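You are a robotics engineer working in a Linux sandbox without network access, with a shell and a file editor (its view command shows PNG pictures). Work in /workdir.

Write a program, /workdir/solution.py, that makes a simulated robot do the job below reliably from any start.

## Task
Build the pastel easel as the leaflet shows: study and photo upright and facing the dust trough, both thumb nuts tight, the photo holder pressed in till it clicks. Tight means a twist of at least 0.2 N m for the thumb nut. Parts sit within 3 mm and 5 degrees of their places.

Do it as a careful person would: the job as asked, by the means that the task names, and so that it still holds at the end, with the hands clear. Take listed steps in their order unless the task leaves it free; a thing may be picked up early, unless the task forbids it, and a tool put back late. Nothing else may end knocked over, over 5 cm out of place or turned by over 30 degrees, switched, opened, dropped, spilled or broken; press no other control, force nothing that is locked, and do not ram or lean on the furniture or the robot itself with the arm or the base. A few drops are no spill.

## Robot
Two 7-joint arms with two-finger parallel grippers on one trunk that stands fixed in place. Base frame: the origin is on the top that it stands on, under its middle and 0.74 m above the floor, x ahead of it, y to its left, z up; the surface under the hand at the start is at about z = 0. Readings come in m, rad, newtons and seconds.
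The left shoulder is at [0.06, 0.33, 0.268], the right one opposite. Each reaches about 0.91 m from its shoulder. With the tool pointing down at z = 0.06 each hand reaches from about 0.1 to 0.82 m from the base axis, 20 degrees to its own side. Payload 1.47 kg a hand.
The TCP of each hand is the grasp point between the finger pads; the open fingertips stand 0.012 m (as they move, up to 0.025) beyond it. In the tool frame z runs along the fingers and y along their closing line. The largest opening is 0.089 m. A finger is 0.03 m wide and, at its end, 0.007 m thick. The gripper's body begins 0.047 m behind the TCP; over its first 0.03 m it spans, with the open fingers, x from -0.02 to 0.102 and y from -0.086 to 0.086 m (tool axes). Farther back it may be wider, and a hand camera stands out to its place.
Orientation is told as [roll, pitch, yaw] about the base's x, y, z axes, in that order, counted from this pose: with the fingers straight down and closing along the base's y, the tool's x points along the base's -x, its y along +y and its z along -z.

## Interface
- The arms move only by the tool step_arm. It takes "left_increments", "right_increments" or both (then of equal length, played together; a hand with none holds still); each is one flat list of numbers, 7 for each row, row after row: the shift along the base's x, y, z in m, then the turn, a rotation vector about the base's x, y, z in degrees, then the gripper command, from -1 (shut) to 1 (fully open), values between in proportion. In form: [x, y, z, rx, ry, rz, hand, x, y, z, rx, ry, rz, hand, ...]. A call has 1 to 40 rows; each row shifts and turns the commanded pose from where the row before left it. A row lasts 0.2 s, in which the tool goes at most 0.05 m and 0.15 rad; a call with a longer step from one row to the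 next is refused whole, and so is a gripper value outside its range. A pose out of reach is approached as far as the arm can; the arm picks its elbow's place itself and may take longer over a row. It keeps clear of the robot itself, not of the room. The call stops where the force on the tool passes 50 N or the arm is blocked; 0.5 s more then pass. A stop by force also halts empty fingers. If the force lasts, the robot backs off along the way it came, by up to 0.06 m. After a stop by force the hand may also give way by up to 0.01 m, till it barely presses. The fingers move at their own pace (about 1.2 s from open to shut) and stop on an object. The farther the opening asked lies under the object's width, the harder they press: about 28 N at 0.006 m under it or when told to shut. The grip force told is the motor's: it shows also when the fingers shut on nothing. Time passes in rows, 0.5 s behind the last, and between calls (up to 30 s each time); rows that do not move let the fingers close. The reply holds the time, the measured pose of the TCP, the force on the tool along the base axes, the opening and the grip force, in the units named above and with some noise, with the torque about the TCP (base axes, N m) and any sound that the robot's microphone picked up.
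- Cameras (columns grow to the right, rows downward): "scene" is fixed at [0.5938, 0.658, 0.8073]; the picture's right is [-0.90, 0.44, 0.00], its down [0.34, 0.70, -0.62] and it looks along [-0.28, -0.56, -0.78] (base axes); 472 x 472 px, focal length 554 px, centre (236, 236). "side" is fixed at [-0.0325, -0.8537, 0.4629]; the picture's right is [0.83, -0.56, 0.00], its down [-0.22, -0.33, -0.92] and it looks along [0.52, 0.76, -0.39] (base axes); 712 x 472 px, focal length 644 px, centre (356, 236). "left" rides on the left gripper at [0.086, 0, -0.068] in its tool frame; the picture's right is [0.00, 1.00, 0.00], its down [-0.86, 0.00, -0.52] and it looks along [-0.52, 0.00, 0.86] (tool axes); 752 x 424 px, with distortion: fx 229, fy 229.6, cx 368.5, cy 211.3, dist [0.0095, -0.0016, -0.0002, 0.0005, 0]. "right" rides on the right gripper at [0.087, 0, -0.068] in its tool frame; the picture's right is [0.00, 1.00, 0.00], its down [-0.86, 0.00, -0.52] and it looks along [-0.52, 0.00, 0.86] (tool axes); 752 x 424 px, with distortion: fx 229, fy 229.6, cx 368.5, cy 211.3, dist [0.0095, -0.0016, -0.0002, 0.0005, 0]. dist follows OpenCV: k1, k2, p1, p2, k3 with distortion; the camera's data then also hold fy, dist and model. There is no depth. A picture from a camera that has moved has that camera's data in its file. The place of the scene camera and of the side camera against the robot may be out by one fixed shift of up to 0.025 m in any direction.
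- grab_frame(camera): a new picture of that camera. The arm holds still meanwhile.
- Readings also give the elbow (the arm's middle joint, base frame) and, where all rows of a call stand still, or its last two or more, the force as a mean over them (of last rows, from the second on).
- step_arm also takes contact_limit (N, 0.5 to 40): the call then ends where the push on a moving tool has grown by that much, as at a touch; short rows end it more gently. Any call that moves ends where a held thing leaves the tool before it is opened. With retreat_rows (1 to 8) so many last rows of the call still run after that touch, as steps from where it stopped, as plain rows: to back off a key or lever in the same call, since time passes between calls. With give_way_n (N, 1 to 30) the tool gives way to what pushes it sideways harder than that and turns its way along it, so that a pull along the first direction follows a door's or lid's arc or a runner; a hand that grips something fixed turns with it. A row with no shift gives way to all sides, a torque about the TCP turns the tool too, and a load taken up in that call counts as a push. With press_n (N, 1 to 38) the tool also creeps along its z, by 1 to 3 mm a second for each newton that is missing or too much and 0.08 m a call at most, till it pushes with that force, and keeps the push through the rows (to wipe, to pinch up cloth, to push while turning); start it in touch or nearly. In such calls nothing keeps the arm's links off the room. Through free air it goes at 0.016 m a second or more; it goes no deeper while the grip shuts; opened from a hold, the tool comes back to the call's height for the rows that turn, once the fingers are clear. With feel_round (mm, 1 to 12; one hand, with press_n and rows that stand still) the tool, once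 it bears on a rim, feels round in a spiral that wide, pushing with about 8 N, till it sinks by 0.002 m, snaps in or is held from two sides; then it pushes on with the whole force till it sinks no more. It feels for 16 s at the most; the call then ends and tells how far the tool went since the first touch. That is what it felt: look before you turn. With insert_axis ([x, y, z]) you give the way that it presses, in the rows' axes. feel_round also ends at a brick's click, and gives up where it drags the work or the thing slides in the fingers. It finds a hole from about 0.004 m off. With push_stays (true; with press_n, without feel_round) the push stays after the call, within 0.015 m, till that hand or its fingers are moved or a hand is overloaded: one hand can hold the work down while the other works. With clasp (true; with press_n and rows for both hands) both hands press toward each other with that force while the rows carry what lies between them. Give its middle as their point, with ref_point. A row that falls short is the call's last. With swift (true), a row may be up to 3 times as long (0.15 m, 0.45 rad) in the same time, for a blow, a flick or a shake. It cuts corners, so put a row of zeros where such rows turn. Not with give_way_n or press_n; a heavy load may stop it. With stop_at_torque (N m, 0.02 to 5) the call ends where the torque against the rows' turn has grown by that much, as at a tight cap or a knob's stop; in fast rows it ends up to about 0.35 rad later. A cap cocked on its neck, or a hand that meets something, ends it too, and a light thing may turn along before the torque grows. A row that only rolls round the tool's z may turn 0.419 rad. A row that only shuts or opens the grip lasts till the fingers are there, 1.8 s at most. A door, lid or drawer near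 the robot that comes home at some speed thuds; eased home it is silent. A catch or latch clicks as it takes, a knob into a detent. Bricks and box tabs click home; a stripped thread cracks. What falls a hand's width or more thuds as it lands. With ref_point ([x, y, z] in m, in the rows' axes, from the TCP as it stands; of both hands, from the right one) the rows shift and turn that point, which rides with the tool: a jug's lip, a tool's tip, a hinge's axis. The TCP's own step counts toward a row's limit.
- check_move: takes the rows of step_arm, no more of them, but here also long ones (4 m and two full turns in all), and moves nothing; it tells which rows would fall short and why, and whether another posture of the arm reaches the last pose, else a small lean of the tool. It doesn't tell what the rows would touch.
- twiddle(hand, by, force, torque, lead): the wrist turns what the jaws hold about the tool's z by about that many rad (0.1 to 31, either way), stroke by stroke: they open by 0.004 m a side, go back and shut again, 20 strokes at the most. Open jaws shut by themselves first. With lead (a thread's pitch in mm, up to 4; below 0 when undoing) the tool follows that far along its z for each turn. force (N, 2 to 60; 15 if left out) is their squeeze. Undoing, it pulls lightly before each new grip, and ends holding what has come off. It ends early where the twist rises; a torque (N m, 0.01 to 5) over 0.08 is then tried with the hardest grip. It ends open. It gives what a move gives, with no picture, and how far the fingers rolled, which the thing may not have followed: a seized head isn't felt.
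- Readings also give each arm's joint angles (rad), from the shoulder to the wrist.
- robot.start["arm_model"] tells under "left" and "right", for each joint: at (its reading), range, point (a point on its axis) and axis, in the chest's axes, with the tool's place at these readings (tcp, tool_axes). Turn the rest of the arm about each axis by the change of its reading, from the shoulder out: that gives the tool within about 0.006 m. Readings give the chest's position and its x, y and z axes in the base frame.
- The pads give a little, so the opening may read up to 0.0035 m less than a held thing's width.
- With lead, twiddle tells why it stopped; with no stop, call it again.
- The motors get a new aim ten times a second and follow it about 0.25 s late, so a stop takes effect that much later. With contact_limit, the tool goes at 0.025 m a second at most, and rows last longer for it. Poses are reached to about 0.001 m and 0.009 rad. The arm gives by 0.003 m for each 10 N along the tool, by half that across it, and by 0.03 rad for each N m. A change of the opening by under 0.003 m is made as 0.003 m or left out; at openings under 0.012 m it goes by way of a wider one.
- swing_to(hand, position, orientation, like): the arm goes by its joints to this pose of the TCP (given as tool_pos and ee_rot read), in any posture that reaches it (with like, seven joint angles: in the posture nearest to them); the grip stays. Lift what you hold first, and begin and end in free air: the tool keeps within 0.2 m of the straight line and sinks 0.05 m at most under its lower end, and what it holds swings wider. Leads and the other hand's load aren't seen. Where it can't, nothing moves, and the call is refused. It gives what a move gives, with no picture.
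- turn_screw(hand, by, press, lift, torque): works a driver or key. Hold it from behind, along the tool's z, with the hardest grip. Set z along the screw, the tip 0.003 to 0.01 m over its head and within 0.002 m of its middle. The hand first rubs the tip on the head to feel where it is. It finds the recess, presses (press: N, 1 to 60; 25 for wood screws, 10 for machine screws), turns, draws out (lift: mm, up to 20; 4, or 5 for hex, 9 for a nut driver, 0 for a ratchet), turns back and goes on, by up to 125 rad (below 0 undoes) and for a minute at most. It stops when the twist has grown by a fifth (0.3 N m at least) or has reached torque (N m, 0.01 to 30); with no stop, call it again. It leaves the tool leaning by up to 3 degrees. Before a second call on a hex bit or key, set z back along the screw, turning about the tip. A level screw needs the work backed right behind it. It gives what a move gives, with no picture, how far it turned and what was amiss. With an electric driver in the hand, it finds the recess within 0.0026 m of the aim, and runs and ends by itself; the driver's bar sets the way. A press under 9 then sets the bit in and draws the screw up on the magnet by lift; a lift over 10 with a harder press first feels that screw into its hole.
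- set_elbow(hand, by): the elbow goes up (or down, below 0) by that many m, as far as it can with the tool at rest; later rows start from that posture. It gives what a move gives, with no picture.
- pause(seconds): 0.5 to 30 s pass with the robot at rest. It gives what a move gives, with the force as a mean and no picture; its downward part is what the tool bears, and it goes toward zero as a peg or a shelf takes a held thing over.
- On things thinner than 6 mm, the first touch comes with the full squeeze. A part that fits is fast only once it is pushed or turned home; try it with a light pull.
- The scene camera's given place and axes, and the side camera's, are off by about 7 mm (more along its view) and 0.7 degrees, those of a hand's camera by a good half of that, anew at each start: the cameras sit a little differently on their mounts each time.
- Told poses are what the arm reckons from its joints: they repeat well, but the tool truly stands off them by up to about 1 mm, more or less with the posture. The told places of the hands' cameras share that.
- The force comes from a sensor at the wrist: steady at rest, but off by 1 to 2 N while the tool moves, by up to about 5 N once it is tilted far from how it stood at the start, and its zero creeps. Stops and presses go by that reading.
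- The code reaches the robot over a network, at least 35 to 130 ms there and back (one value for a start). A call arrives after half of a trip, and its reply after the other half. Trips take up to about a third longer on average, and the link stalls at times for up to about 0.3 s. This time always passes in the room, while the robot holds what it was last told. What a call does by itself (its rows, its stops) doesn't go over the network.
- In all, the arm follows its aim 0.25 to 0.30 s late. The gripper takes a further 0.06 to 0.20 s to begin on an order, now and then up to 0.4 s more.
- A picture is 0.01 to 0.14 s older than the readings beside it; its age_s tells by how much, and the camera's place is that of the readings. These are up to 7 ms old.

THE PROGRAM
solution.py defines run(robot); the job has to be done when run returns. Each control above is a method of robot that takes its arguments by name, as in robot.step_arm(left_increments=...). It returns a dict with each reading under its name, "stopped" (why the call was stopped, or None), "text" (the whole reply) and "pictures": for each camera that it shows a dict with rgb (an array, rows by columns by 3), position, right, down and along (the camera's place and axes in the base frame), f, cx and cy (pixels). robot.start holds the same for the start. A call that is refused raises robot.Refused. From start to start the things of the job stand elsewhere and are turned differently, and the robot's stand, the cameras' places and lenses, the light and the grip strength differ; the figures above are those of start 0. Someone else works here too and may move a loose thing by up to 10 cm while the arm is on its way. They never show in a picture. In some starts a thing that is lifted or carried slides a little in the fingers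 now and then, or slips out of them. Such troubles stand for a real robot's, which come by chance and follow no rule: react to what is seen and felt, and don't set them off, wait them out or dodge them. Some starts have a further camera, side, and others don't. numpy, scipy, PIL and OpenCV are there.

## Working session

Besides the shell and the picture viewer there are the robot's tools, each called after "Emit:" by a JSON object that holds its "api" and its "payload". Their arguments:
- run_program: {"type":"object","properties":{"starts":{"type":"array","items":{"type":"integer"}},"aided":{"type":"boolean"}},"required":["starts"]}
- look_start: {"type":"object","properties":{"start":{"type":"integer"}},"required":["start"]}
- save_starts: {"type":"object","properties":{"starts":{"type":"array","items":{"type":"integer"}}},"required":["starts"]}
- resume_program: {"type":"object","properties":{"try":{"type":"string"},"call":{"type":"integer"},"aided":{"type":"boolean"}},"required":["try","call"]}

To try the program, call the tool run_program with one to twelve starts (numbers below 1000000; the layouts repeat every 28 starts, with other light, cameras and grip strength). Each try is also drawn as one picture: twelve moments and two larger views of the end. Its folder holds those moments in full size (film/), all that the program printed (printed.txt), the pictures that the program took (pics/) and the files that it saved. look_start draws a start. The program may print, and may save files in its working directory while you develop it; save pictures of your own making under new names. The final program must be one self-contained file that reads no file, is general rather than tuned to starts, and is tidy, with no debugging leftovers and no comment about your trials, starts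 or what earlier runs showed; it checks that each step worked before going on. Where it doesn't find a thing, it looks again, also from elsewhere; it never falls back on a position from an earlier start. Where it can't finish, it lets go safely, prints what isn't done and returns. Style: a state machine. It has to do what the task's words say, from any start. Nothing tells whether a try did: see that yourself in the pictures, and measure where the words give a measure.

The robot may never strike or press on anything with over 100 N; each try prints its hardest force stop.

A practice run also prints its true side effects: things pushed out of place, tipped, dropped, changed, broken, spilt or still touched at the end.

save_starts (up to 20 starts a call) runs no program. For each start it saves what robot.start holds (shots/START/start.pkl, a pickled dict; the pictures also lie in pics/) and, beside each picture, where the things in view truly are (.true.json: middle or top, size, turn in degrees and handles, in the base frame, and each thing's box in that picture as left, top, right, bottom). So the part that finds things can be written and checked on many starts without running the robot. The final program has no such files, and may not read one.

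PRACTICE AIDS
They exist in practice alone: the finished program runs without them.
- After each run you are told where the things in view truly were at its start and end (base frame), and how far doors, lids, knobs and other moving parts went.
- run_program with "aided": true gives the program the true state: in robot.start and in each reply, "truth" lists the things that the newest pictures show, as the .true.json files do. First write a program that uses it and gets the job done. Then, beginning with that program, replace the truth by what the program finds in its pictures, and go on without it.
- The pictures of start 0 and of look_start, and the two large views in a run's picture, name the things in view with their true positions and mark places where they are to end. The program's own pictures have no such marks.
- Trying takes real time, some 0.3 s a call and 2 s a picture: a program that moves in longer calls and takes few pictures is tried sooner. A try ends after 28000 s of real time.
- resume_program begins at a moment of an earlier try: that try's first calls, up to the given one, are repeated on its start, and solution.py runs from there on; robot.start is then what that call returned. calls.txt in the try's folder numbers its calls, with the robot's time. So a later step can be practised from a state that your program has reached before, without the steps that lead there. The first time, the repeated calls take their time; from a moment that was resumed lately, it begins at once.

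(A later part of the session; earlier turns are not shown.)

Emit:
{"api": "run_program", "payload": {"starts": [30,31,33,35,36,38,46,48,51,52,54,57], "aided": true}}

```text
start 30: the program ran to its end; ended at 1352 s after 644 calls; force stops 0; side effects: none; picture: runs/027_start30/film.png
truly, at the start (base frame, m): easel base middle [0.301, 0.108, 0.015], turned -17.0 degrees; grooved post middle [0.289, 0.429, 0.104], turned -91.0 degrees; hand rest fork middle [0.224, 0.43, 0.046], turned -91.0 degrees; grooved post middle [0.287, 0.369, 0.104], turned 89.0 degrees; hand rest fork middle [0.223, 0.381, 0.046], turned -91.0 degrees; mounted sunset study middle [0.357, 0.352, 0.066], turned -91.0 degrees; ledge rail middle [0.377, -0.079, 0.026], turned 5.0 degrees; top rail middle [0.381, -0.135, 0.019], turned 5.0 degrees; small photo card middle [0.306, 0.295, 0.044], turned -91.0 degrees; dust trough middle [0.386, -0.195, 0.023], turned 5.0 degrees; red hand rest stick middle [0.391, -0.252, 0.018], turned 5.0 degrees; thumb nut middle [0.216, 0.326, 0.033], turned -91.0 degrees; thumb nut middle [0.215, 0.276, 0.033], turned -91.0 degrees; photo holder middle [0.38, 0.534, 0.008], turned -87.0 degrees; grey batten rest middle [0.384, -0.163, 0.009], turned -85.0 degrees; easel leaflet middle [0.619, 0.205, 0.133], turned -96.0 degrees
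truly, at the end (base frame, m): easel base middle [0.301, 0.108, 0.015], turned -17.0 degrees; grooved post middle [0.408, 0.111, 0.108], turned 161.0 degrees; hand rest fork middle [0.403, 0.018, 0.05], turned 162.0 degrees; grooved post middle [0.214, 0.172, 0.108], turned -19.0 degrees; hand rest fork middle [0.165, 0.093, 0.05], turned 162.0 degrees; mounted sunset study middle [0.312, 0.142, 0.118], turned -17.0 degrees; ledge rail middle [0.311, 0.142, 0.044], turned -17.0 degrees; top rail middle [0.312, 0.142, 0.187], turned -17.0 degrees; small photo card middle [0.311, 0.142, 0.231], turned -16.0 degrees; dust trough middle [0.298, 0.1, 0.035], turned 163.0 degrees; red hand rest stick middle [0.284, 0.055, 0.081], turned -17.0 degrees; thumb nut middle [0.408, 0.111, 0.201], turned -78.0 degrees; thumb nut middle [0.214, 0.172, 0.201], turned 116.0 degrees; photo holder middle [0.312, 0.142, 0.2], turned 163.0 degrees; pump stand middle [0.38, -0.958, 0.046], turned 0.0 degrees; red spray head middle [0.3, -0.495, 0.008], turned -90.0 degrees
The easel is built.

start 31: the program ran to its end; ended at 1377 s after 636 calls; force stops 0; side effects: none; picture: runs/027_start31/film.png
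truly, at the start (base frame, m): easel base middle [0.257, 0.056, 0.015], turned -6.0 degrees; grooved post middle [0.437, 0.487, 0.104], turned -101.0 degrees; hand rest fork middle [0.373, 0.499, 0.046], turned -101.0 degrees; grooved post middle [0.425, 0.428, 0.104], turned 79.0 degrees; hand rest fork middle [0.364, 0.45, 0.046], turned -101.0 degrees; mounted sunset study middle [0.492, 0.4, 0.066], turned -101.0 degrees; ledge rail middle [0.325, -0.101, 0.026], turned -5.0 degrees; top rail middle [0.32, -0.158, 0.019], turned -5.0 degrees; small photo card middle [0.432, 0.353, 0.044], turned -101.0 degrees; dust trough middle [0.32, -0.351, 0.011], turned 176.0 degrees; red hand rest stick middle [0.31, -0.275, 0.018], turned -5.0 degrees; thumb nut middle [0.348, 0.397, 0.033], turned -101.0 degrees; thumb nut middle [0.339, 0.348, 0.033], turned -101.0 degrees; photo holder middle [0.291, 0.245, 0.008], turned 46.0 degrees; grey parts stand middle [0.418, 0.414, 0.017], turned -101.0 degrees; grey batten rest middle [0.318, -0.186, 0.009], turned -95.0 degrees
truly, at the end (base frame, m): easel base middle [0.257, 0.056, 0.015], turned -6.0 degrees; grooved post middle [0.16, 0.102, 0.108], turned -9.0 degrees; hand rest fork middle [0.376, -0.013, 0.05], turned 174.0 degrees; grooved post middle [0.363, 0.079, 0.108], turned 171.0 degrees; hand rest fork middle [0.127, 0.015, 0.05], turned 174.0 degrees; mounted sunset study middle [0.261, 0.09, 0.118], turned -6.0 degrees; ledge rail middle [0.261, 0.091, 0.044], turned -6.0 degrees; top rail middle [0.261, 0.091, 0.187], turned 174.0 degrees; small photo card middle [0.261, 0.091, 0.231], turned -6.0 degrees; dust trough middle [0.256, 0.047, 0.035], turned -6.0 degrees; red hand rest stick middle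 [0.252, 0.001, 0.081], turned -6.0 degrees; thumb nut middle [0.16, 0.102, 0.201], turned -24.0 degrees; thumb nut middle [0.363, 0.079, 0.201], turned 24.0 degrees; photo holder middle [0.261, 0.091, 0.199], turned -6.0 degrees; pump stand middle [0.38, -0.958, 0.046], turned 0.0 degrees; red spray head middle [0.3, -0.495, 0.008], turned -90.0 degrees
The easel is built.

start 33: the program ran to its end; ended at 1870 s after 1033 calls; force stops 0; side effects: none; picture: runs/027_start33/film.png
truly, at the start (base frame, m): easel base middle [0.225, -0.102, 0.015], turned 68.0 degrees; grooved post middle [0.377, 0.31, 0.104], turned -100.0 degrees; hand rest fork middle [0.313, 0.321, 0.046], turned -100.0 degrees; grooved post middle [0.367, 0.251, 0.104], turned 80.0 degrees; hand rest fork middle [0.305, 0.272, 0.046], turned -100.0 degrees; mounted sunset study middle [0.434, 0.225, 0.066], turned -100.0 degrees; ledge rail middle [0.431, -0.356, 0.026], turned -26.0 degrees; top rail middle [0.405, -0.407, 0.019], turned -26.0 degrees; small photo card middle [0.376, 0.176, 0.044], turned -100.0 degrees; dust trough middle [0.379, -0.461, 0.023], turned -26.0 degrees; red hand rest stick middle [0.354, -0.512, 0.018], turned -26.0 degrees; thumb nut middle [0.291, 0.219, 0.033], turned -100.0 degrees; thumb nut middle [0.282, 0.169, 0.033], turned -100.0 degrees; photo holder middle [0.516, 0.106, 0.008], turned -121.0 degrees; grey batten rest middle [0.393, -0.432, 0.009], turned -116.0 degrees; small red bottle middle [0.459, -0.62, 0.056], turned -90.0 degrees
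truly, at the end (base frame, m): easel base middle [0.225, -0.102, 0.015], turned 67.0 degrees; grooved post middle [0.232, 0.005, 0.108], turned -115.0 degrees; hand rest fork middle [0.313, 0.321, 0.046], turned -100.0 degrees; grooved post middle [0.154, -0.183, 0.108], turned 65.0 degrees; hand rest fork middle [0.305, 0.272, 0.046], turned -100.0 degrees; mounted sunset study middle [0.193, -0.088, 0.118], turned 68.0 degrees; ledge rail middle [0.192, -0.089, 0.044], turned -112.0 degrees; top rail middle [0.193, -0.089, 0.187], turned 67.0 degrees; small photo card middle [0.192, -0.088, 0.231], turned 67.0 degrees; dust trough middle [0.376, -0.464, 0.023], turned -34.0 degrees; red hand rest stick middle [0.354, -0.512, 0.018], turned -26.0 degrees; thumb nut middle [0.232, 0.005, 0.201], turned -130.0 degrees; thumb nut middle [0.154, -0.183, 0.201], turned -39.0 degrees; photo holder middle [0.193, -0.089, 0.199], turned -113.0 degrees; small yellow bottle middle [0.299, -0.62, 0.056], turned -75.0 degrees; small teal bottle middle [0.38, -0.62, 0.056], turned -105.0 degrees
Not done: trough, fork 1, fork 2, stick. Last setback: the trough does not go in

start 35: the program ran to its end; ended at 1281 s after 537 calls; force stops 0; side effects: none; picture: runs/027_start35/film.png
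truly, at the start (base frame, m): easel base middle [0.354, 0.005, 0.015], turned -85.0 degrees; grooved post middle [0.397, 0.363, 0.104], turned -89.0 degrees; hand rest fork middle [0.332, 0.361, 0.046], turned -89.0 degrees; grooved post middle [0.398, 0.303, 0.104], turned 91.0 degrees; hand rest fork middle [0.333, 0.311, 0.046], turned -89.0 degrees; mounted sunset study middle [0.469, 0.289, 0.066], turned -89.0 degrees; ledge rail middle [0.364, -0.225, 0.025], turned -14.0 degrees; top rail middle [0.409, -0.307, 0.019], turned -21.0 degrees; small photo card middle [0.42, 0.23, 0.044], turned -89.0 degrees; dust trough middle [0.388, -0.363, 0.023], turned -21.0 degrees; red hand rest stick middle [0.367, -0.416, 0.018], turned -21.0 degrees; thumb nut middle [0.329, 0.256, 0.033], turned -89.0 degrees; thumb nut middle [0.33, 0.206, 0.033], turned -89.0 degrees; photo holder middle [0.489, 0.059, 0.008], turned 7.0 degrees; grey parts stand middle [0.393, 0.288, 0.017], turned -89.0 degrees; easel leaflet middle [0.639, 0.01, 0.133], turned -88.0 degrees
truly, at the end (base frame, m): easel base middle [0.354, 0.005, 0.015], turned -85.0 degrees; grooved post middle [0.38, 0.109, 0.108], turned -88.0 degrees; hand rest fork middle [0.309, -0.124, 0.05], turned 94.0 degrees; grooved post middle [0.397, -0.094, 0.108], turned 92.0 degrees; hand rest fork middle [0.289, 0.125, 0.05], turned 95.0 degrees; mounted sunset study middle [0.388, 0.007, 0.118], turned -85.0 degrees; ledge rail middle [0.389, 0.008, 0.044], turned -85.0 degrees; top rail middle [0.388, 0.007, 0.187], turned -85.0 degrees; small photo card middle [0.388, 0.006, 0.231], turned -85.0 degrees; dust trough middle [0.345, 0.003, 0.035], turned 95.0 degrees; red hand rest stick middle [0.299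, -0.001, 0.081], turned 95.0 degrees; thumb nut middle [0.397, -0.094, 0.201], turned 77.0 degrees; thumb nut middle [0.38, 0.109, 0.201], turned -56.0 degrees; photo holder middle [0.388, 0.007, 0.199], turned 95.0 degrees; red spray head middle [0.3, -0.595, 0.008], turned -90.0 degrees; small yellow bottle middle [0.3, -0.52, 0.056], turned -75.0 degrees
The easel is built.

start 36: the program ran to its end; ended at 1241 s after 587 calls; force stops 1, the hardest at 50 N; side effects: none; picture: runs/027_start36/film.png
truly, at the start (base frame, m): easel base middle [0.314, 0.001, 0.015], turned -48.0 degrees; grooved post middle [0.346, 0.4, 0.104], turned -109.0 degrees; hand rest fork middle [0.285, 0.421, 0.046], turned -109.0 degrees; grooved post middle [0.327, 0.343, 0.104], turned 71.0 degrees; hand rest fork middle [0.269, 0.374, 0.046], turned -109.0 degrees; mounted sunset study middle [0.389, 0.307, 0.066], turned -109.0 degrees; ledge rail middle [0.466, -0.225, 0.026], turned -6.0 degrees; top rail middle [0.46, -0.282, 0.019], turned -6.0 degrees; small photo card middle [0.323, 0.268, 0.044], turned -109.0 degrees; dust trough middle [0.455, -0.342, 0.023], turned -6.0 degrees; red hand rest stick middle [0.449, -0.399, 0.018], turned -6.0 degrees; thumb nut middle [0.246, 0.323, 0.033], turned -109.0 degrees; thumb nut middle [0.23, 0.276, 0.033], turned -109.0 degrees; photo holder middle [0.522, 0.171, 0.008], turned -114.0 degrees; grey batten rest middle [0.458, -0.31, 0.009], turned -96.0 degrees; easel leaflet middle [0.635, 0.092, 0.133], turned -95.0 degrees
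truly, at the end (base frame, m): easel base middle [0.314, 0.001, 0.015], turned -48.0 degrees; grooved post middle [0.408, -0.052, 0.108], turned 130.0 degrees; hand rest fork middle [0.189, 0.058, 0.05], turned -48.0 degrees; grooved post middle [0.272, 0.101, 0.108], turned -50.0 degrees; hand rest fork middle [0.356, -0.129, 0.05], turned 132.0 degrees; mounted sunset study middle [0.34, 0.025, 0.118], turned -48.0 degrees; ledge rail middle [0.34, 0.025, 0.044], turned -48.0 degrees; top rail middle [0.34, 0.025, 0.187], turned 132.0 degrees; small photo card middle [0.34, 0.025, 0.231], turned -48.0 degrees; dust trough middle [0.307, -0.004, 0.035], turned 132.0 degrees; red hand rest stick middle [0.273, -0.036, 0.081], turned -48.0 degrees; thumb nut middle [0.272, 0.101, 0.201], turned -65.0 degrees; thumb nut middle [0.408, -0.052, 0.201], turned -18.0 degrees; photo holder middle [0.34, 0.025, 0.199], turned -48.0 degrees; red spray head middle [0.3, -0.595, 0.008], turned -90.0 degrees; small yellow bottle middle [0.299, -0.52, 0.056], turned -75.0 degrees
The easel is built.

start 38: the program ran to its end; ended at 1284 s after 620 calls; force stops 0; side effects: none; picture: runs/027_start38/film.png
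truly, at the start (base frame, m): easel base middle [0.244, 0.012, 0.015], turned -38.0 degrees; grooved post middle [0.348, 0.393, 0.104], turned -103.0 degrees; hand rest fork middle [0.285, 0.408, 0.046], turned -103.0 degrees; grooved post middle [0.335, 0.335, 0.104], turned 77.0 degrees; hand rest fork middle [0.274, 0.359, 0.046], turned -103.0 degrees; mounted sunset study middle [0.401, 0.305, 0.066], turned -103.0 degrees; ledge rail middle [0.387, -0.217, 0.026], turned -3.0 degrees; top rail middle [0.356, -0.293, 0.019], turned 9.0 degrees; small photo card middle [0.34, 0.259, 0.044], turned -103.0 degrees; dust trough middle [0.365, -0.352, 0.023], turned 9.0 degrees; red hand rest stick middle [0.373, -0.409, 0.018], turned 9.0 degrees; thumb nut middle [0.257, 0.306, 0.033], turned -103.0 degrees; thumb nut middle [0.246, 0.257, 0.033], turned -103.0 degrees; photo holder middle [0.515, 0.308, 0.008], turned 2.0 degrees; easel leaflet middle [0.641, 0.004, 0.133], turned -87.0 degrees; grey batten rest middle [0.36, -0.321, 0.009], turned -81.0 degrees
truly, at the end (base frame, m): easel base middle [0.244, 0.012, 0.015], turned -38.0 degrees; grooved post middle [0.346, -0.022, 0.108], turned 141.0 degrees; hand rest fork middle [0.309, -0.108, 0.05], turned 142.0 degrees; grooved post middle [0.185, 0.102, 0.108], turned -40.0 degrees; hand rest fork middle [0.112, 0.045, 0.05], turned 142.0 degrees; mounted sunset study middle [0.266, 0.04, 0.118], turned -38.0 degrees; ledge rail middle [0.266, 0.04, 0.044], turned 142.0 degrees; top rail middle [0.266, 0.04, 0.187], turned -37.0 degrees; small photo card middle [0.266, 0.04, 0.231], turned -38.0 degrees; dust trough middle [0.239, 0.004, 0.035], turned 142.0 degrees; red hand rest stick middle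 [0.21, -0.03, 0.081], turned -38.0 degrees; thumb nut middle [0.346, -0.022, 0.201], turned -55.0 degrees; thumb nut middle [0.185, 0.102, 0.201], turned 130.0 degrees; photo holder middle [0.266, 0.04, 0.199], turned 142.0 degrees; red spray head middle [0.3, -0.595, 0.008], turned -90.0 degrees; small yellow bottle middle [0.299, -0.52, 0.056], turned -75.0 degrees
The easel is built.

start 46: the program ran to its end; ended at 1226 s after 550 calls; force stops 0; side effects: none; picture: runs/027_start46/film.png
truly, at the start (base frame, m): easel base middle [0.176, 0.05, 0.015], turned 85.0 degrees; grooved post middle [0.374, 0.436, 0.104], turned -97.0 degrees; hand rest fork middle [0.31, 0.444, 0.046], turned -97.0 degrees; grooved post middle [0.367, 0.376, 0.104], turned 83.0 degrees; hand rest fork middle [0.303, 0.394, 0.046], turned -97.0 degrees; mounted sunset study middle [0.435, 0.352, 0.066], turned -97.0 degrees; ledge rail middle [0.413, -0.068, 0.017], turned 76.0 degrees; top rail middle [0.36, -0.214, 0.019], turned -15.0 degrees; small photo card middle [0.378, 0.301, 0.044], turned -97.0 degrees; dust trough middle [0.345, -0.272, 0.023], turned -15.0 degrees; red hand rest stick middle [0.33, -0.327, 0.018], turned -15.0 degrees; thumb nut middle [0.292, 0.34, 0.033], turned -97.0 degrees; thumb nut middle [0.285, 0.291, 0.033], turned -97.0 degrees; photo holder middle [0.171, 0.394, 0.008], turned -164.0 degrees; grey parts stand middle [0.36, 0.362, 0.017], turned -97.0 degrees; easel leaflet middle [0.599, 0.063, 0.133], turned -89.0 degrees
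truly, at the end (base frame, m): easel base middle [0.176, 0.05, 0.015], turned 85.0 degrees; grooved post middle [0.131, -0.048, 0.108], turned 82.0 degrees; hand rest fork middle [0.242, 0.17, 0.05], turned -95.0 degrees; grooved post middle [0.15, 0.155, 0.108], turned -98.0 degrees; hand rest fork middle [0.219, -0.08, 0.05], turned -95.0 degrees; mounted sunset study middle [0.141, 0.053, 0.118], turned 85.0 degrees; ledge rail middle [0.141, 0.054, 0.044], turned -95.0 degrees; top rail middle [0.14, 0.054, 0.187], turned -95.0 degrees; small photo card middle [0.14, 0.054, 0.231], turned 85.0 degrees; dust trough middle [0.184, 0.049, 0.035], turned -95.0 degrees; red hand rest stick middle [0.231, 0.046, 0.081], turned 84.0 degrees; thumb nut middle [0.131, -0.048, 0.201], turned -124.0 degrees; thumb nut middle [0.15, 0.155, 0.201], turned -99.0 degrees; photo holder middle [0.14, 0.054, 0.199], turned -95.0 degrees; sprayer leaflet middle [0.583, -0.74, 0.133], turned -90.0 degrees; yellow spray head middle [0.32, -0.545, 0.008], turned -90.0 degrees
The easel is built.

start 48: the program ran to its end; ended at 1297 s after 580 calls; force stops 0; side effects: none; picture: runs/027_start48/film.png
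truly, at the start (base frame, m): easel base middle [0.264, -0.12, 0.015], turned -179.0 degrees; grooved post middle [0.386, 0.283, 0.104], turned -90.0 degrees; hand rest fork middle [0.321, 0.284, 0.046], turned -90.0 degrees; grooved post middle [0.385, 0.223, 0.104], turned 90.0 degrees; hand rest fork middle [0.32, 0.234, 0.046], turned -90.0 degrees; mounted sunset study middle [0.456, 0.208, 0.066], turned -90.0 degrees; ledge rail middle [0.43, -0.252, 0.014], turned 4.0 degrees; top rail middle [0.279, -0.4, 0.019], turned -29.0 degrees; small photo card middle [0.406, 0.15, 0.044], turned -90.0 degrees; dust trough middle [0.25, -0.452, 0.023], turned -29.0 degrees; red hand rest stick middle [0.223, -0.502, 0.018], turned -29.0 degrees; thumb nut middle [0.315, 0.179, 0.033], turned -90.0 degrees; thumb nut middle [0.315, 0.129, 0.033], turned -90.0 degrees; photo holder middle [0.38, 0.056, 0.008], turned 39.0 degrees; grey parts stand middle [0.38, 0.208, 0.017], turned -90.0 degrees; easel leaflet middle [0.643, -0.08, 0.133], turned -89.0 degrees
truly, at the end (base frame, m): easel base middle [0.264, -0.12, 0.015], turned -179.0 degrees; grooved post middle [0.367, -0.152, 0.108], turned 179.0 degrees; hand rest fork middle [0.388, -0.062, 0.05], turned -179.0 degrees; grooved post middle [0.163, -0.158, 0.108], turned -1.0 degrees; hand rest fork middle [0.137, -0.068, 0.05], turned -178.0 degrees; mounted sunset study middle [0.265, -0.155, 0.118], turned -178.0 degrees; ledge rail middle [0.265, -0.155, 0.044], turned 2.0 degrees; top rail middle [0.264, -0.156, 0.187], turned -179.0 degrees; small photo card middle [0.263, -0.155, 0.231], turned -178.0 degrees; dust trough middle [0.263, -0.111, 0.035], turned 1.0 degrees; red hand rest stick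 middle [0.263, -0.065, 0.081], turned 1.0 degrees; thumb nut middle [0.367, -0.152, 0.201], turned 164.0 degrees; thumb nut middle [0.163, -0.158, 0.201], turned 30.0 degrees; photo holder middle [0.264, -0.156, 0.2], turned 2.0 degrees; small yellow bottle middle [0.3, -0.62, 0.056], turned -75.0 degrees; small teal bottle middle [0.38, -0.62, 0.056], turned -105.0 degrees
truly, parts that move: light switch rocker turns from -7 (shut) to 7 (open) degrees: 7 at the start, 7 to 7 on the way, 7 at the end
The easel is built.

start 51: the program ran to its end; ended at 1255 s after 584 calls; force stops 0; side effects: none; picture: runs/027_start51/film.png
truly, at the start (base frame, m): easel base middle [0.352, 0.053, 0.015], turned 83.0 degrees; grooved post middle [0.358, 0.439, 0.104], turned -86.0 degrees; hand rest fork middle [0.293, 0.434, 0.046], turned -86.0 degrees; grooved post middle [0.362, 0.379, 0.104], turned 94.0 degrees; hand rest fork middle [0.296, 0.384, 0.046], turned -86.0 degrees; mounted sunset study middle [0.433, 0.369, 0.066], turned -86.0 degrees; ledge rail middle [0.281, -0.205, 0.026], turned 3.0 degrees; top rail middle [0.284, -0.262, 0.019], turned 3.0 degrees; small photo card middle [0.388, 0.308, 0.044], turned -86.0 degrees; dust trough middle [0.288, -0.321, 0.023], turned 3.0 degrees; red hand rest stick middle [0.291, -0.379, 0.018], turned 3.0 degrees; thumb nut middle [0.295, 0.329, 0.033], turned -86.0 degrees; thumb nut middle [0.299, 0.279, 0.033], turned -86.0 degrees; photo holder middle [0.182, 0.078, 0.008], turned -64.0 degrees; easel leaflet middle [0.591, 0.038, 0.133], turned -89.0 degrees; grey batten rest middle [0.286, -0.289, 0.009], turned -87.0 degrees
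truly, at the end (base frame, m): easel base middle [0.352, 0.053, 0.015], turned 83.0 degrees; grooved post middle [0.305, -0.044, 0.108], turned 81.0 degrees; hand rest fork middle [0.392, -0.077, 0.05], turned -97.0 degrees; grooved post middle [0.329, 0.159, 0.108], turned -99.0 degrees; hand rest fork middle [0.422, 0.171, 0.05], turned 83.0 degrees; mounted sunset study middle [0.317, 0.058, 0.118], turned 84.0 degrees; ledge rail middle [0.317, 0.057, 0.044], turned -96.0 degrees; top rail middle [0.318, 0.057, 0.187], turned 83.0 degrees; small photo card middle [0.318, 0.057, 0.232], turned 83.0 degrees; dust trough middle [0.361, 0.052, 0.035], turned -97.0 degrees; red hand rest stick middle [0.408, 0.047, 0.081], turned 83.0 degrees; thumb nut middle [0.329, 0.159, 0.201], turned 66.0 degrees; thumb nut middle [0.305, -0.044, 0.201], turned -66.0 degrees; photo holder middle [0.318, 0.057, 0.2], turned -97.0 degrees; sprayer leaflet middle [0.583, -0.74, 0.133], turned -90.0 degrees; yellow spray head middle [0.32, -0.545, 0.008], turned -90.0 degrees
truly, parts that move: light switch rocker turns from -7 (shut) to 7 (open) degrees: 7 at the start, 7 to 7 on the way, 7 at the end
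The easel is built.

start 52: the program ran to its end; ended at 492 s after 256 calls; force stops 0; side effects: easel post1 is still touched; picture: runs/027_start52/film.png
truly, at the start (base frame, m): easel base middle [0.255, 0.095, 0.015], turned -166.0 degrees; grooved post middle [0.325, 0.455, 0.104], turned -87.0 degrees; hand rest fork middle [0.26, 0.451, 0.046], turned -87.0 degrees; grooved post middle [0.328, 0.395, 0.104], turned 93.0 degrees; hand rest fork middle [0.263, 0.401, 0.046], turned -87.0 degrees; mounted sunset study middle [0.4, 0.384, 0.066], turned -87.0 degrees; ledge rail middle [0.333, -0.13, 0.026], turned -172.0 degrees; top rail middle [0.458, 0.131, 0.007], turned -87.0 degrees; small photo card middle [0.353, 0.323, 0.044], turned -87.0 degrees; dust trough middle [0.365, -0.247, 0.023], turned 7.0 degrees; red hand rest stick middle [0.371, -0.304, 0.018], turned 7.0 degrees; thumb nut middle [0.261, 0.346, 0.033], turned -87.0 degrees; thumb nut middle [0.264, 0.296, 0.033], turned -87.0 degrees; photo holder middle [0.189, 0.422, 0.008], turned -35.0 degrees; grey parts stand middle [0.324, 0.38, 0.017], turned -87.0 degrees; easel leaflet middle [0.593, 0.1, 0.133], turned -90.0 degrees
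truly, at the end (base frame, m): easel base middle [0.255, 0.095, 0.015], turned -166.0 degrees; grooved post middle [0.362, 0.086, 0.108], turned -166.0 degrees; hand rest fork middle [0.26, 0.451, 0.046], turned -87.0 degrees; grooved post middle [0.13, 0.022, 0.046], turned 28.0 degrees; hand rest fork middle [0.263, 0.401, 0.046], turned -87.0 degrees; mounted sunset study middle [0.4, 0.384, 0.066], turned -87.0 degrees; ledge rail middle [0.333, -0.13, 0.026], turned -172.0 degrees; top rail middle [0.458, 0.131, 0.007], turned -87.0 degrees; small photo card middle [0.353, 0.323, 0.044], turned -87.0 degrees; dust trough middle [0.365, -0.247, 0.023], turned 7.0 degrees; red hand rest stick middle [0.371, -0.304, 0.018], turned 7.0 degrees; thumb nut middle [0.261, 0.346, 0.033], turned -87.0 degrees; thumb nut middle [0.264, 0.296, 0.033], turned -87.0 degrees; photo holder middle [0.189, 0.422, 0.008], turned -35.0 degrees; pump stand middle [0.33, -0.958, 0.046], turned 0.0 degrees; sprayer leaflet middle [0.583, -0.69, 0.133], turned -90.0 degrees
Not done: post 2, ledge, study, rail, nut 1, nut 2, holder, photo, trough, fork 1, fork 2, stick. Last setback: there is no way to hold the post 2

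start 54: the program ran to its end; ended at 1280 s after 569 calls; force stops 0; side effects: none; picture: runs/027_start54/film.png
truly, at the start (base frame, m): easel base middle [0.327, 0.215, 0.015], turned 163.0 degrees; grooved post middle [0.391, 0.604, 0.104], turned -82.0 degrees; hand rest fork middle [0.326, 0.595, 0.046], turned -82.0 degrees; grooved post middle [0.399, 0.545, 0.104], turned 98.0 degrees; hand rest fork middle [0.334, 0.545, 0.046], turned -82.0 degrees; mounted sunset study middle [0.471, 0.54, 0.066], turned -82.0 degrees; ledge rail middle [0.301, 0.013, 0.026], turned 153.0 degrees; top rail middle [0.293, -0.051, 0.019], turned -27.0 degrees; small photo card middle [0.43, 0.476, 0.044], turned -82.0 degrees; dust trough middle [0.266, -0.105, 0.023], turned -27.0 degrees; red hand rest stick middle [0.241, -0.156, 0.018], turned -27.0 degrees; thumb nut middle [0.337, 0.49, 0.033], turned -82.0 degrees; thumb nut middle [0.344, 0.441, 0.033], turned -82.0 degrees; photo holder middle [0.291, 0.511, 0.008], turned -4.0 degrees; grey parts stand middle [0.397, 0.529, 0.017], turned -82.0 degrees; easel leaflet middle [0.63, 0.204, 0.133], turned -88.0 degrees
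truly, at the end (base frame, m): easel base middle [0.327, 0.215, 0.015], turned 163.0 degrees; grooved post middle [0.414, 0.152, 0.108], turned 161.0 degrees; hand rest fork middle [0.463, 0.231, 0.05], turned 163.0 degrees; grooved post middle [0.219, 0.211, 0.108], turned -20.0 degrees; hand rest fork middle [0.224, 0.304, 0.05], turned -17.0 degrees; mounted sunset study middle [0.318, 0.182, 0.118], turned 163.0 degrees; ledge rail middle [0.317, 0.181, 0.044], turned 163.0 degrees; top rail middle [0.317, 0.181, 0.187], turned -17.0 degrees; small photo card middle [0.317, 0.181, 0.231], turned 163.0 degrees; dust trough middle [0.33, 0.223, 0.035], turned 163.0 degrees; red hand rest stick middle [0.344, 0.268, 0.081], turned 163.0 degrees; thumb nut middle [0.414, 0.152, 0.201], turned 138.0 degrees; thumb nut middle [0.219, 0.211, 0.201], turned 14.0 degrees; photo holder middle [0.317, 0.181, 0.199], turned -17.0 degrees; pump stand middle [0.38, -0.858, 0.046], turned 0.0 degrees; grey parts stand middle [0.396, 0.529, 0.017], turned -82.0 degrees
The easel is built.

start 57: the program ran to its end; ended at 1251 s after 597 calls; force stops 0; side effects: none; picture: runs/027_start57/film.png
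truly, at the start (base frame, m): easel base middle [0.313, -0.005, 0.015], turned -31.0 degrees; grooved post middle [0.402, 0.359, 0.104], turned -95.0 degrees; hand rest fork middle [0.337, 0.364, 0.046], turned -95.0 degrees; grooved post middle [0.397, 0.299, 0.104], turned 85.0 degrees; hand rest fork middle [0.333, 0.314, 0.046], turned -95.0 degrees; mounted sunset study middle [0.466, 0.278, 0.066], turned -95.0 degrees; ledge rail middle [0.317, -0.251, 0.026], turned 26.0 degrees; top rail middle [0.342, -0.303, 0.019], turned 26.0 degrees; small photo card middle [0.411, 0.224, 0.044], turned -95.0 degrees; dust trough middle [0.368, -0.357, 0.023], turned 26.0 degrees; red hand rest stick middle [0.393, -0.408, 0.018], turned 26.0 degrees; thumb nut middle [0.323, 0.26, 0.033], turned -95.0 degrees; thumb nut middle [0.319, 0.21, 0.033], turned -95.0 degrees; photo holder middle [0.282, 0.455, 0.008], turned 73.0 degrees; grey parts stand middle [0.391, 0.284, 0.017], turned -95.0 degrees; easel leaflet middle [0.649, -0.106, 0.133], turned -90.0 degrees
truly, at the end (base frame, m): easel base middle [0.313, -0.005, 0.015], turned -31.0 degrees; grooved post middle [0.244, 0.078, 0.108], turned -34.0 degrees; hand rest fork middle [0.178, 0.014, 0.05], turned 149.0 degrees; grooved post middle [0.419, -0.027, 0.108], turned 147.0 degrees; hand rest fork middle [0.392, -0.117, 0.05], turned 149.0 degrees; mounted sunset study middle [0.331, 0.026, 0.118], turned -31.0 degrees; ledge rail middle [0.332, 0.025, 0.044], turned -31.0 degrees; top rail middle [0.331, 0.026, 0.187], turned 149.0 degrees; small photo card middle [0.332, 0.026, 0.231], turned -31.0 degrees; dust trough middle [0.309, -0.012, 0.035], turned 149.0 degrees; red hand rest stick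 middle [0.285, -0.052, 0.081], turned 149.0 degrees; thumb nut middle [0.244, 0.078, 0.201], turned 132.0 degrees; thumb nut middle [0.419, -0.027, 0.201], turned 3.0 degrees; photo holder middle [0.331, 0.026, 0.2], turned -31.0 degrees; red spray head middle [0.3, -0.595, 0.008], turned -90.0 degrees; small yellow bottle middle [0.3, -0.52, 0.056], turned -75.0 degrees
The easel is built.
```

```bash
cd /workdir; for s in 30 31 33 35 36 38 46 48 51 52 54 57; do echo "--- $s"; grep "SETBACK\|SLID\|gauged\|squared\|BANNED\|seen False\|CRASH\|STOPPED\|CLICKED False\|thud" runs/027_start$s/log.txt | cut -c1-130 | head -24; done
```

```text
--- 30
[354]    slide [0.  0.  1.5] gain 0.08 of 0.71 SLID
[354] SETBACK INSERT the study does not go in
[369]    squared [-1.  0.  0.]
[481] BANNED
[492] BANNED
[503] BANNED
[514] BANNED
[524] BANNED
[540] BANNED
[556] BANNED
[737]    STOPPED the twist at the wrist rose to the torque asked for
[896]    STOPPED the twist at the wrist rose to the torque asked for
[1017]    gauged 1.0 [0. 0. 0.]
[1153]    gauged -0.0 [0. 0. 0.]
[1258]    slide [ 2.4 12.   7. ] gain 0.08 of 0.39 SLID
[1272]    gauged 1.1 [0. 0. 0.]
--- 31
[411]    slide [-0.8  3.2  3.5] gain 0.15 of 0.69 SLID
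[648]    STOPPED the twist at the wrist rose to the torque asked for
[865]    STOPPED the twist at the wrist rose to the torque asked for
[947]    gauged 0.4 [0.  0.8 0. ]
[1083]    gauged 1.6 [-0.8  1.6  0. ]
[1117] SETBACK INSERT the trough does not go in
[1189]    gauged 0.1 [-0.8  0.   0. ]
--- 33
[115]   found rest fit 10 sup 0.26 seen False [ 358.3 -419.2   -0. ] [  0.    0.  156.8] err [-23.9 -28.3  -3. ] yaw -87.2 tilt 0.
[186] BANNED
[194] BANNED
[602]    STOPPED the twist at the wrist rose to the torque asked for
[817]    STOPPED the twist at the wrist rose to the torque asked for
[897]    gauged 0.8 [0. 0. 0.]
[1028]    gauged 1.2 [ 0.  -1.6  2. ]
[1064] SETBACK INSERT the trough does not go in
[1128]    gauged 1.1 [ 0.  -1.6  1.5]
[1163] SETBACK INSERT the trough does not go in
[1227]    gauged 0.8 [ 0.  -1.6  1.5]
[1262] SETBACK INSERT the trough does not go in
[1325]    gauged 1.1 [ 0.  -1.6  2. ]
[1361] SETBACK INSERT the trough does not go in
[1424]    gauged 0.9 [ 0.  -1.6  2. ]
[1459] SETBACK INSERT the trough does not go in
[1523]    gauged 1.1 [ 0.  -1.6  2. ]
[1556] SETBACK INSERT the trough does not go in
[1620]    gauged 0.8 [ 0.  -1.6  1.5]
[1656] SETBACK INSERT the trough does not go in
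[1720]    gauged 1.1 [ 0.  -1.6  2. ]
[1754] SETBACK INSERT the trough does not go in
[1818]    gauged 0.8 [ 0.  -1.6  2. ]
[1853] SETBACK INSERT the trough does not go in
--- 35
[626]    STOPPED the twist at the wrist rose to the torque asked for
[839]    STOPPED the twist at the wrist rose to the torque asked for
[946]    gauged 1.1 [0.  1.6 0. ]
[1096]    gauged 0.2 [0.8 0.  0. ]
--- 36
[120]   found rest fit 10 sup 0.26 seen False [574.6  40.4   0. ] [-0.   -0.   86.56] err [-288.7  230.3   -3. ] yaw 2.6 tilt 0.0/
[588]    STOPPED the twist at the wrist rose to the torque asked for
[802]    STOPPED the twist at the wrist rose to the torque asked for
[874]    gauged 1.0 [0. 0. 0.]
[908]    STOPPED stopped in row 3 (left hand): the force on the tool passed its limit at 50 N (the readings are from after the sto
[1018]    gauged 0.2 [-0.8  0.   0. ]
[1080]    slide [-1.6  5.6  0. ] gain 0.12 of 0.48 SLID
[1092]    gauged 5.1 [0.  4.8 0. ]
--- 38
[592]    STOPPED the twist at the wrist rose to the torque asked for
[690] SETBACK INSERT the nut 2 does not go in
[709]    gauged -1.0 [ 0.  -0.8  0. ]
[794]    STOPPED the twist at the wrist rose to the torque asked for
[955]    gauged 1.5 [0.  1.6 0. ]
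[1086]    gauged 0.4 [0. 0. 0.]
--- 46
[632]    STOPPED the twist at the wrist rose to the torque asked for
[778]    STOPPED the twist at the wrist rose to the torque asked for
[903]    gauged 0.5 [0. 0. 0.]
[1045]    gauged 0.7 [0.  0.8 0. ]
--- 48
[645]    STOPPED the twist at the wrist rose to the torque asked for
[867]    STOPPED the twist at the wrist rose to the torque asked for
[950]    gauged 0.7 [0. 0. 0.]
[1093]    gauged 4.1 [0. 4. 0.]
--- 51
[339]    slide [-2.4  8.   0.5] gain 0.14 of 0.52 SLID
[350]    squared [1.1 0.  0. ]
[356]    slide [-2.4 10.4  1. ] gain 0.16 of 0.57 SLID
[366]    squared [0.8 0.  0. ]
[631]    STOPPED the twist at the wrist rose to the torque asked for
[833]    STOPPED the twist at the wrist rose to the torque asked for
[948]    gauged 1.0 [0. 0. 0.]
[1079]    gauged 1.0 [0.  0.8 0. ]
--- 52
[166]    slide [-0.8 26.4  0. ] gain 0.46 of 0.66 SLID
[177]    gauged 27.3 [-1.6 27.2  0. ]
[217]    STOPPED stopped in row 21 (left hand): the held thing left the tool; the commanded pose is now the measured one
[221] SETBACK AIM the post 2 has left the fingers
[250] SETBACK PLAN there is no way to hold the post 2
[284] SETBACK PLAN there is no way to hold the post 2
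[318] SETBACK PLAN there is no way to hold the post 2
[352] SETBACK PLAN there is no way to hold the post 2
[387] SETBACK PLAN there is no way to hold the post 2
[420] SETBACK PLAN there is no way to hold the post 2
[453] SETBACK PLAN there is no way to hold the post 2
[486] SETBACK PLAN there is no way to hold the post 2
--- 54
[132]   found rest fit 10 sup 0.24 seen False [579.3 313.   -0. ] [-0.   -0.   86.83] err [-263.4  413.4   -3. ] yaw 23.8 tilt 0.0
[623]    STOPPED the twist at the wrist rose to the torque asked for
[833]    STOPPED the twist at the wrist rose to the torque asked for
[941]    gauged 0.7 [0. 0. 0.]
[1083]    gauged 1.0 [0.  0.8 0. ]
--- 57
[213]    slide [-1.6 27.2  0. ] gain 0.37 of 0.67 SLID
[223]    gauged 27.3 [-1.6 27.2  0. ]
[343]    slide [-0.8  2.4  3.5] gain 0.32 of 0.84 SLID
[354]    squared [2. 0. 0.]
[357]    squared [0.2 0.  0. ]
[427]    slide [-0.8  3.2  3. ] gain 0.17 of 0.75 SLID
[658]    STOPPED the twist at the wrist rose to the torque asked for
[852]    STOPPED the twist at the wrist rose to the torque asked for
[936]    gauged 0.7 [0.  0.8 0. ]
[1067]    gauged 0.4 [0. 0. 0.]
```

```bash
cd /workdir && awk '/== PLAN trough/{p=1} p&&/== APPROACH/{if(c++>1)exit} p' runs/027_start33/log.txt | grep -v "^      .*\(post\|nut\|study\|ledge\|rail\|holder\|photo\)" | cut -c1-150 | head -72
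```

```text
[977] == PLAN trough call 436
[977] plan trough 2.65 right 0 0
[977] == APPROACH trough call 436
[995]    pitch -0.68
[995]   fit 75 
       trough  sup 0.86 n 159 [0.87 0.84] off [-0.9  0.1 -0.   0.   0.   0.1] err [-0.9 -0.6 -0. ] yaw -1.1 tilt 0.0/0
[995] == GRASP trough call 444
[1002] shut 0.0028 [-1.3  0.7  0.2] 24.7
[1004] == AIM trough call 450
[1010]    slide [ 0.  -1.6  1.5] gain 0.01 of 0.87 
[1010]   fit 76 
      *trough  sup 0.82 n  23  off [ 0.2  0.2 -0.1 -0.   0.   0. ] err [-0.6 -0.6  0.1] yaw 0.4 tilt 11.2/11
[1010]   fit 77 
       base    sup 0.88 n  45  off [ 0.   0.9 -0.4  0.  -0.2 -0.8] err [-0.1 -0.4 -0.3] yaw -0.4 tilt 0.2/0 
[1013]    slide [ 0.  -1.6  2. ] gain 0.01 of 0.87 
[1013]   fit 78 
      *trough  sup 0.79 n  23  off [ 0.1  0.2 -0.1 -0.   0.   0.1] err [-0.9  0.2  0.2] yaw -0.0 tilt 11.3/11
[1013]   fit 79 
       base    sup 0.81 n  32  off [ 0.3 -0.2 -0.2 -0.  -0.   0. ] err [-0.3 -0.3 -0.5] yaw -0.4 tilt 0.1/0 
[1013] == GAUGE trough call 456
[1024]    touch [-0.4 -5.3  6.9] [ 0.   0.1 -0.2] [-2.1  0.5  1.6] [-0.21 -0.25 -0.03] 0.0028
[1027]    touch [-0.2 -5.6  6.9] [-0.   0.1 -0.1] [-1.9  0.6  1.1] [-0.16 -0.27 -0.02] 0.0028
[1028]    gauged 1.2 [ 0.  -1.6  2. ]
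[1028] == AIM trough call 463
[1034]    slide [ 0.   2.4 -0.5] gain 0.01 of 0.89 
[1034]   fit 80 
      *trough  sup 0.93 n  21  off [-0.2 -0.1  0.1  0.  -0.  -0. ] err [-0.5  0.5  1.3] yaw 0.5 tilt 10.8/11
[1034]   fit 81 
       base    sup 0.88 n  52  off [-0.1  0.3 -0.1 -0.   0.1 -0.2] err [-0.3 -0.5 -0.6] yaw -0.6 tilt 0.1/0 
[1037]    slide [ 0.   2.4 -0.5] gain 0.00 of 0.88 
[1037]   fit 82 
      *trough  sup 0.93 n  21  off [-0.2 -0.1  0.   0.  -0.  -0. ] err [-0.5 -0.1  1.7] yaw 0.5 tilt 10.8/11
[1037]   fit 83 
       base    sup 0.88 n  40  off [-0.  -0.2  0.1 -0.   0.1  0.1] err [-0.2 -0.3 -0.4] yaw -0.5 tilt 0.1/0 
[1037] == INSERT trough call 469
[1038]    aim 0.0 0.0 [0.6 2.  7.4] [-0.3 -0.2  0. ] [-1.9  0.6 -0.2] [-0.1  -0.29 -0.03] 0.0028
[1040]    touch [0.6 1.  3.9] [0.2 0.1 0. ] [-1.7  0.7  0.5] [-0.14 -0.22 -0.03] 0.0028
[1040]    slide [ 0.   0.8 -2. ] gain 0.00 of 0.87 
[1042]    aim -1.3 0.0 [1.4 2.2 7.8] [ 0.2 -0.1  0.1] [-1.8  0.3 -0.1] [-0.05 -0.27 -0.04] 0.0028
[1044]    touch [1.3 1.5 3.9] [ 0.2 -0.1  0.1] [-1.7  0.5  0.6] [-0.11 -0.24 -0.01] 0.0028
[1044]    slide [ 0.   0.8 -2. ] gain 0.00 of 0.87 
[1046]    aim 1.3 0.0 [-0.8  1.7  8.2] [ 0.2 -0.1  0.1] [-1.8  0.5 -0.4] [-0.07 -0.26 -0.03] 0.0028
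[1047]    touch [-0.7  0.9  4. ] [0.2 0.1 0. ] [-1.7  0.7  0.7] [-0.11 -0.25 -0.03] 0.0028
[1048]    slide [ 0.   0.8 -2. ] gain 0.00 of 0.87 
[1049]    aim -0.7 1.1 [0.6 1.1 8. ] [ 0.2 -0.1  0.1] [-1.6  0.4 -0.5] [-0.06 -0.23 -0.04] 0.0028
[1051]    touch [0.6 0.1 3.8] [0.2 0.1 0. ] [-1.8  0.6  0.3] [-0.12 -0.24 -0.03] 0.0028
[1052]    slide [ 0.   2.4 -0.5] gain 0.00 of 0.86 
[1053]    aim -0.7 -1.1 [0.9 3.  7.3] [ 0.2 -0.1  0.1] [-1.7  0.1 -0.2] [-0.02 -0.27 -0.04] 0.0028
[1055]    touch [0.8 2.4 3.6] [0.3 0.1 0. ] [-1.7  0.5  0.3] [-0.12 -0.24 -0.02] 0.0028
[1056]    slide [ 0.   0.8 -1.5] gain 0.00 of 0.87 
[1057]    aim 0.6 1.1 [-0.6  1.3  8.1] [-0.2 -0.1  0. ] [-1.9  0.1 -0.1] [-0.03 -0.29 -0.05] 0.0028
[1059]    touch [-0.5 -0.3  3.9] [-0.2  0.1  0.1] [-1.5  0.8  0.3] [-0.14 -0.2  -0.02] 0.0028
[1060]    slide [ 0.   0.8 -2. ] gain 0.01 of 0.86 
[1061]    aim 0.6 -1.1 [-0.1  2.9  7.4] [-0.2 -0.1 -0. ] [-1.6  0.5 -0.6] [-0.08 -0.22 -0.03] 0.0028
[1063]    touch [-0.5  1.7  4. ] [-0.2  0.  -0. ] [-1.8  0.3  0.4] [-0.08 -0.22 -0.05] 0.0028
[1064]    slide [ 0.   2.4 -0.5] gain 0.00 of 0.88 
[1064] SETBACK INSERT the trough does not go in
[1064] == RECOVER trough call 497
[1076] == PUT_BACK trough call 500
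[1084]    touch [-268.6 -275.2   40.7] [-9.   8.3 86. ] [-1.8  0.6  0.6] [-0.11 -0.27 -0.01] 0.0028
[1086] == APPROACH trough call 505
[1095]    pitch 0.49
[1095]   fit 84 
       trough  sup 0.76 n 156 [0.74 0.82] off [ 0.2 -0.  -0.  -0.   0.  -0.9] err [-0.3 -0.1 -0. ] yaw -1.1 tilt 0.0/0
[1095] == GRASP trough call 511
[1102] shut 0.0028 [-1.4  1.   0.9] 25.5
[1104] == AIM trough call 517
[1111]    slide [ 0.  -1.6  1.5] gain 0.00 of 0.86 
[1111]   fit 85 
      *trough  sup 0.77 n  22  off [ 0.1  0.  -0.  -0.   0.   0. ] err [-0.6 -0.6  0.5] yaw -0.5 tilt 11.0/11
[1111]   fit 86 
       base    sup 0.87 n  45  off [-0.1 -0.1 -0.1  0.   0.  -0.2] err [-0.2 -0.2 -0.6] yaw -0.7 tilt 0.1/0 
```

```bash
cd /workdir && awk '/== PLAN trough/{p=1} p&&/== CHECK/{exit} p' runs/027_start31/log.txt | grep "plan\|\*trough\|  base\|gauged\|touch\|free" | cut -c1-140 | head -40; for d in runs/027_start*; do awk -v d=$d '/== INSERT trough/{p=1;n=0;s=""} /== (SETTLE|RELEASE|RECOVER)/{if(p)print d, s; p=0} p&&/touch|free/{gsub(/[\[\]]/," ");s=s" "$2":"$5}' $d/log.txt; done | cut -c6-150 | grep -v 33
```

```text
[1025] plan trough 4.85 right 4 0
      *trough  sup 0.70 n  50  off [-0.3  0.2 -0.3 -0.  -0.   0.1] err [ 0.3 -0.7 -0.5] yaw 0.2 tilt 11.6/11
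       base    sup 0.88 n  79  off [-1.2  0.1 -0.1 -0.1 -0.  -0.1] err [ 0.1 -0.1  0.2] yaw -0.5 tilt 0.5/0 
      *trough  sup 0.71 n  50  off [-0.3  0.2 -0.4 -0.1 -0.   0. ] err [ 0.3 -0.4  0.1] yaw -0.3 tilt 11.6/11
       base    sup 0.90 n  57  off [ 0.1  0.1  0.6 -0.1 -0.1  0. ] err [ 0.  -0.1  0.8] yaw -0.5 tilt 0.4/0 
[1079]    touch [ 0.4 -4.5  7.4] [ 0.4 -0.3  0.3] [-0.4 -1.4  1.9] [ 0.   -0.22 -0.05] 0.0029
[1082]    touch [ 0.7 -5.   7.5] [-0.  -0.   0.2] [-0.4 -0.5  1.2] [ 0.03 -0.19  0.02] 0.0029
[1083]    gauged 1.6 [-0.8  1.6  0. ]
      *trough  sup 0.58 n  50  off [ 0.2 -0.1  0.3  0.  -0.   0.1] err [-1.1  0.2  2.9] yaw -0.4 tilt 11.3/12
       base    sup 0.87 n  80  off [ 0.2  0.  -0.5 -0.  -0.1  0. ] err [-0.2 -0.2  0.3] yaw -0.5 tilt 0.4/0 
      *trough  sup 0.55 n  50  off [ 0.1 -0.1  0.2  0.   0.   0.1] err [-0.7  0.4  3. ] yaw -1.4 tilt 11.3/12
       base    sup 0.91 n  66  off [-0.4 -0.1  0.4 -0.   0.   0. ] err [ 0.3 -0.1  0.7] yaw -0.5 tilt 0.4/0 
[1095]    touch [-0.2  1.5  7.2] [-0.2 -0.   0.1] [-0.1 -0.7 -0.8] [ 0.08 -0.01  0.02] 0.0029
[1098]    touch [0.9 0.9 6.6] [-0.2 -0.3  0. ] [-0.5 -0.7  0. ] [ 0.04 -0.11  0.  ] 0.0029
[1102]    touch [-0.7  1.2  6.8] [-0.2 -0.3  0. ] [-0.3 -0.8 -0.3] [ 0.06 -0.06 -0.01] 0.0029
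[1106]    touch [ 1.3 -0.   6.8] [ 0.1 -0.2 -0. ] [-0.1 -0.2 -0.5] [ 0.03 -0.03  0.03] 0.0029
[1109]    touch [0.8 2.2 6.4] [ 0.1 -0.3 -0. ] [-0.1 -0.7  0.1] [ 0.07 -0.07  0.01] 0.0029
[1113]    touch [-0.3  0.6  7.1] [ 0.2  0.1 -0.1] [-0.4 -0.6 -0.1] [ 0.07 -0.07  0.02] 0.0029
[1116]    touch [-0.6  2.6  6.6] [ 0.2  0.2 -0.2] [-0.1 -0.7  0. ] [ 0.04 -0.06  0.  ] 0.0029
[1139]    touch [ 110.  -388.3   49.4] [  -1.2  -17.7 -176.5] [ 0.1 -0.4  0.1] [ 0.03 -0.08  0.02] 0.0029
      *trough  sup 0.75 n  50  off [-0.3  0.1 -0.2 -0.  -0.   0.1] err [ 0.8 -0.5  0.1] yaw -0.4 tilt 11.2/11
       base    sup 0.90 n  79  off [ 0.1  0.1 -0.3 -0.  -0.   0. ] err [ 0.2 -0.2  0.4] yaw -0.5 tilt 0.4/0 
      *trough  sup 0.76 n  50  off [-0.3  0.1 -0.3 -0.1 -0.   0. ] err [ 0.7 -0.3  0.5] yaw -0.3 tilt 11.2/11
       base    sup 0.91 n  57  off [ 0.  -0.   0.2 -0.  -0.   0. ] err [ 0.2 -0.2  0.6] yaw -0.5 tilt 0.4/0 
[1184]    touch [ 0.8 -5.   6. ] [-0.2  0.1  0.1] [ 0.  -0.7 -0.2] [0.07 0.02 0.03] 0.0029
[1188]    touch [ 0.7 -5.2  5.9] [-0.1  0.1  0.1] [ 0.  -0.6 -0.2] [0.06 0.05 0.03] 0.0029
[1189]    gauged 0.1 [-0.8  0.   0. ]
      *trough  sup 0.71 n  50  off [ 0.3  0.1 -0.  -0.  -0.   0. ] err [0.2 0.2 0.1] yaw -0.4 tilt 11.2/11
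       base    sup 0.88 n  81  off [ 0.1 -0.1 -0.4  0.  -0.   0. ] err [ 0.1 -0.1  0.3] yaw -0.4 tilt 0.4/0 
      *trough  sup 0.62 n  50  off [ 0.   0.1 -0.3 -0.   0.1  0. ] err [-0.4 -0.7  0.2] yaw -0.3 tilt 11.2/11
       base    sup 0.89 n  58  off [ 0.1  0.1  0.6 -0.  -0.  -0. ] err [-0.1 -0.2  0.9] yaw -0.5 tilt 0.4/0 
[1201]    touch [-0.6  0.8  4.5] [-0.1  0.4  0.1] [ 0.4 -0.8  0.4] [0.09 0.07 0.02] 0.0029
[1205]    touch [ 2.3 -0.5  4.8] [-0.1  0.3 -0. ] [ 0.2 -0.6 -1. ] [0.06 0.04 0.03] 0.0029
[1210]    touch [2.  2.3 3.2] [ 0.4 -0.3  0.1] [-0.3 -0.8  0.2] [ 0.07 -0.08  0.02] 0.0029
[1214]    free [ 0.3 -1.4  0.1] [ 0.3 -0.2  0.1] [ 0.4 -0.1 -0.5] [0.1  0.08 0.  ] 0.0029
[1216]    touch [ 0.3 -1.7 -0.4] [-0.1 -0.1 -0.1] [0.3 0.3 0.2] [ 0.07  0.1  -0.02] 0.0029
027_start30  free:-0.9 touch:-1.5
027_start31  touch:7.2 touch:6.6 touch:6.8 touch:6.8 touch:6.4 touch:7.1 touch:6.6
027_start31  touch:4.5 touch:4.8 touch:3.2 free:0.1 touch:-0.4
027_start35  free:-1. touch:-1.
027_start36  free:-1.1 touch:-1.5
027_start38  touch:5.2 touch:4.2 touch:4.7 free:-0.1 touch:-1.
027_start46  free:-0.3 touch:-1.1
027_start48  touch:5.4 touch:1.1 touch:0.5
027_start51  free:-1. touch:-1.
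027_start54  touch:4. free:-0.8 touch:-0.9
027_start57  touch:4.2 touch:4.3 touch:-0.4 touch:-0.6
```

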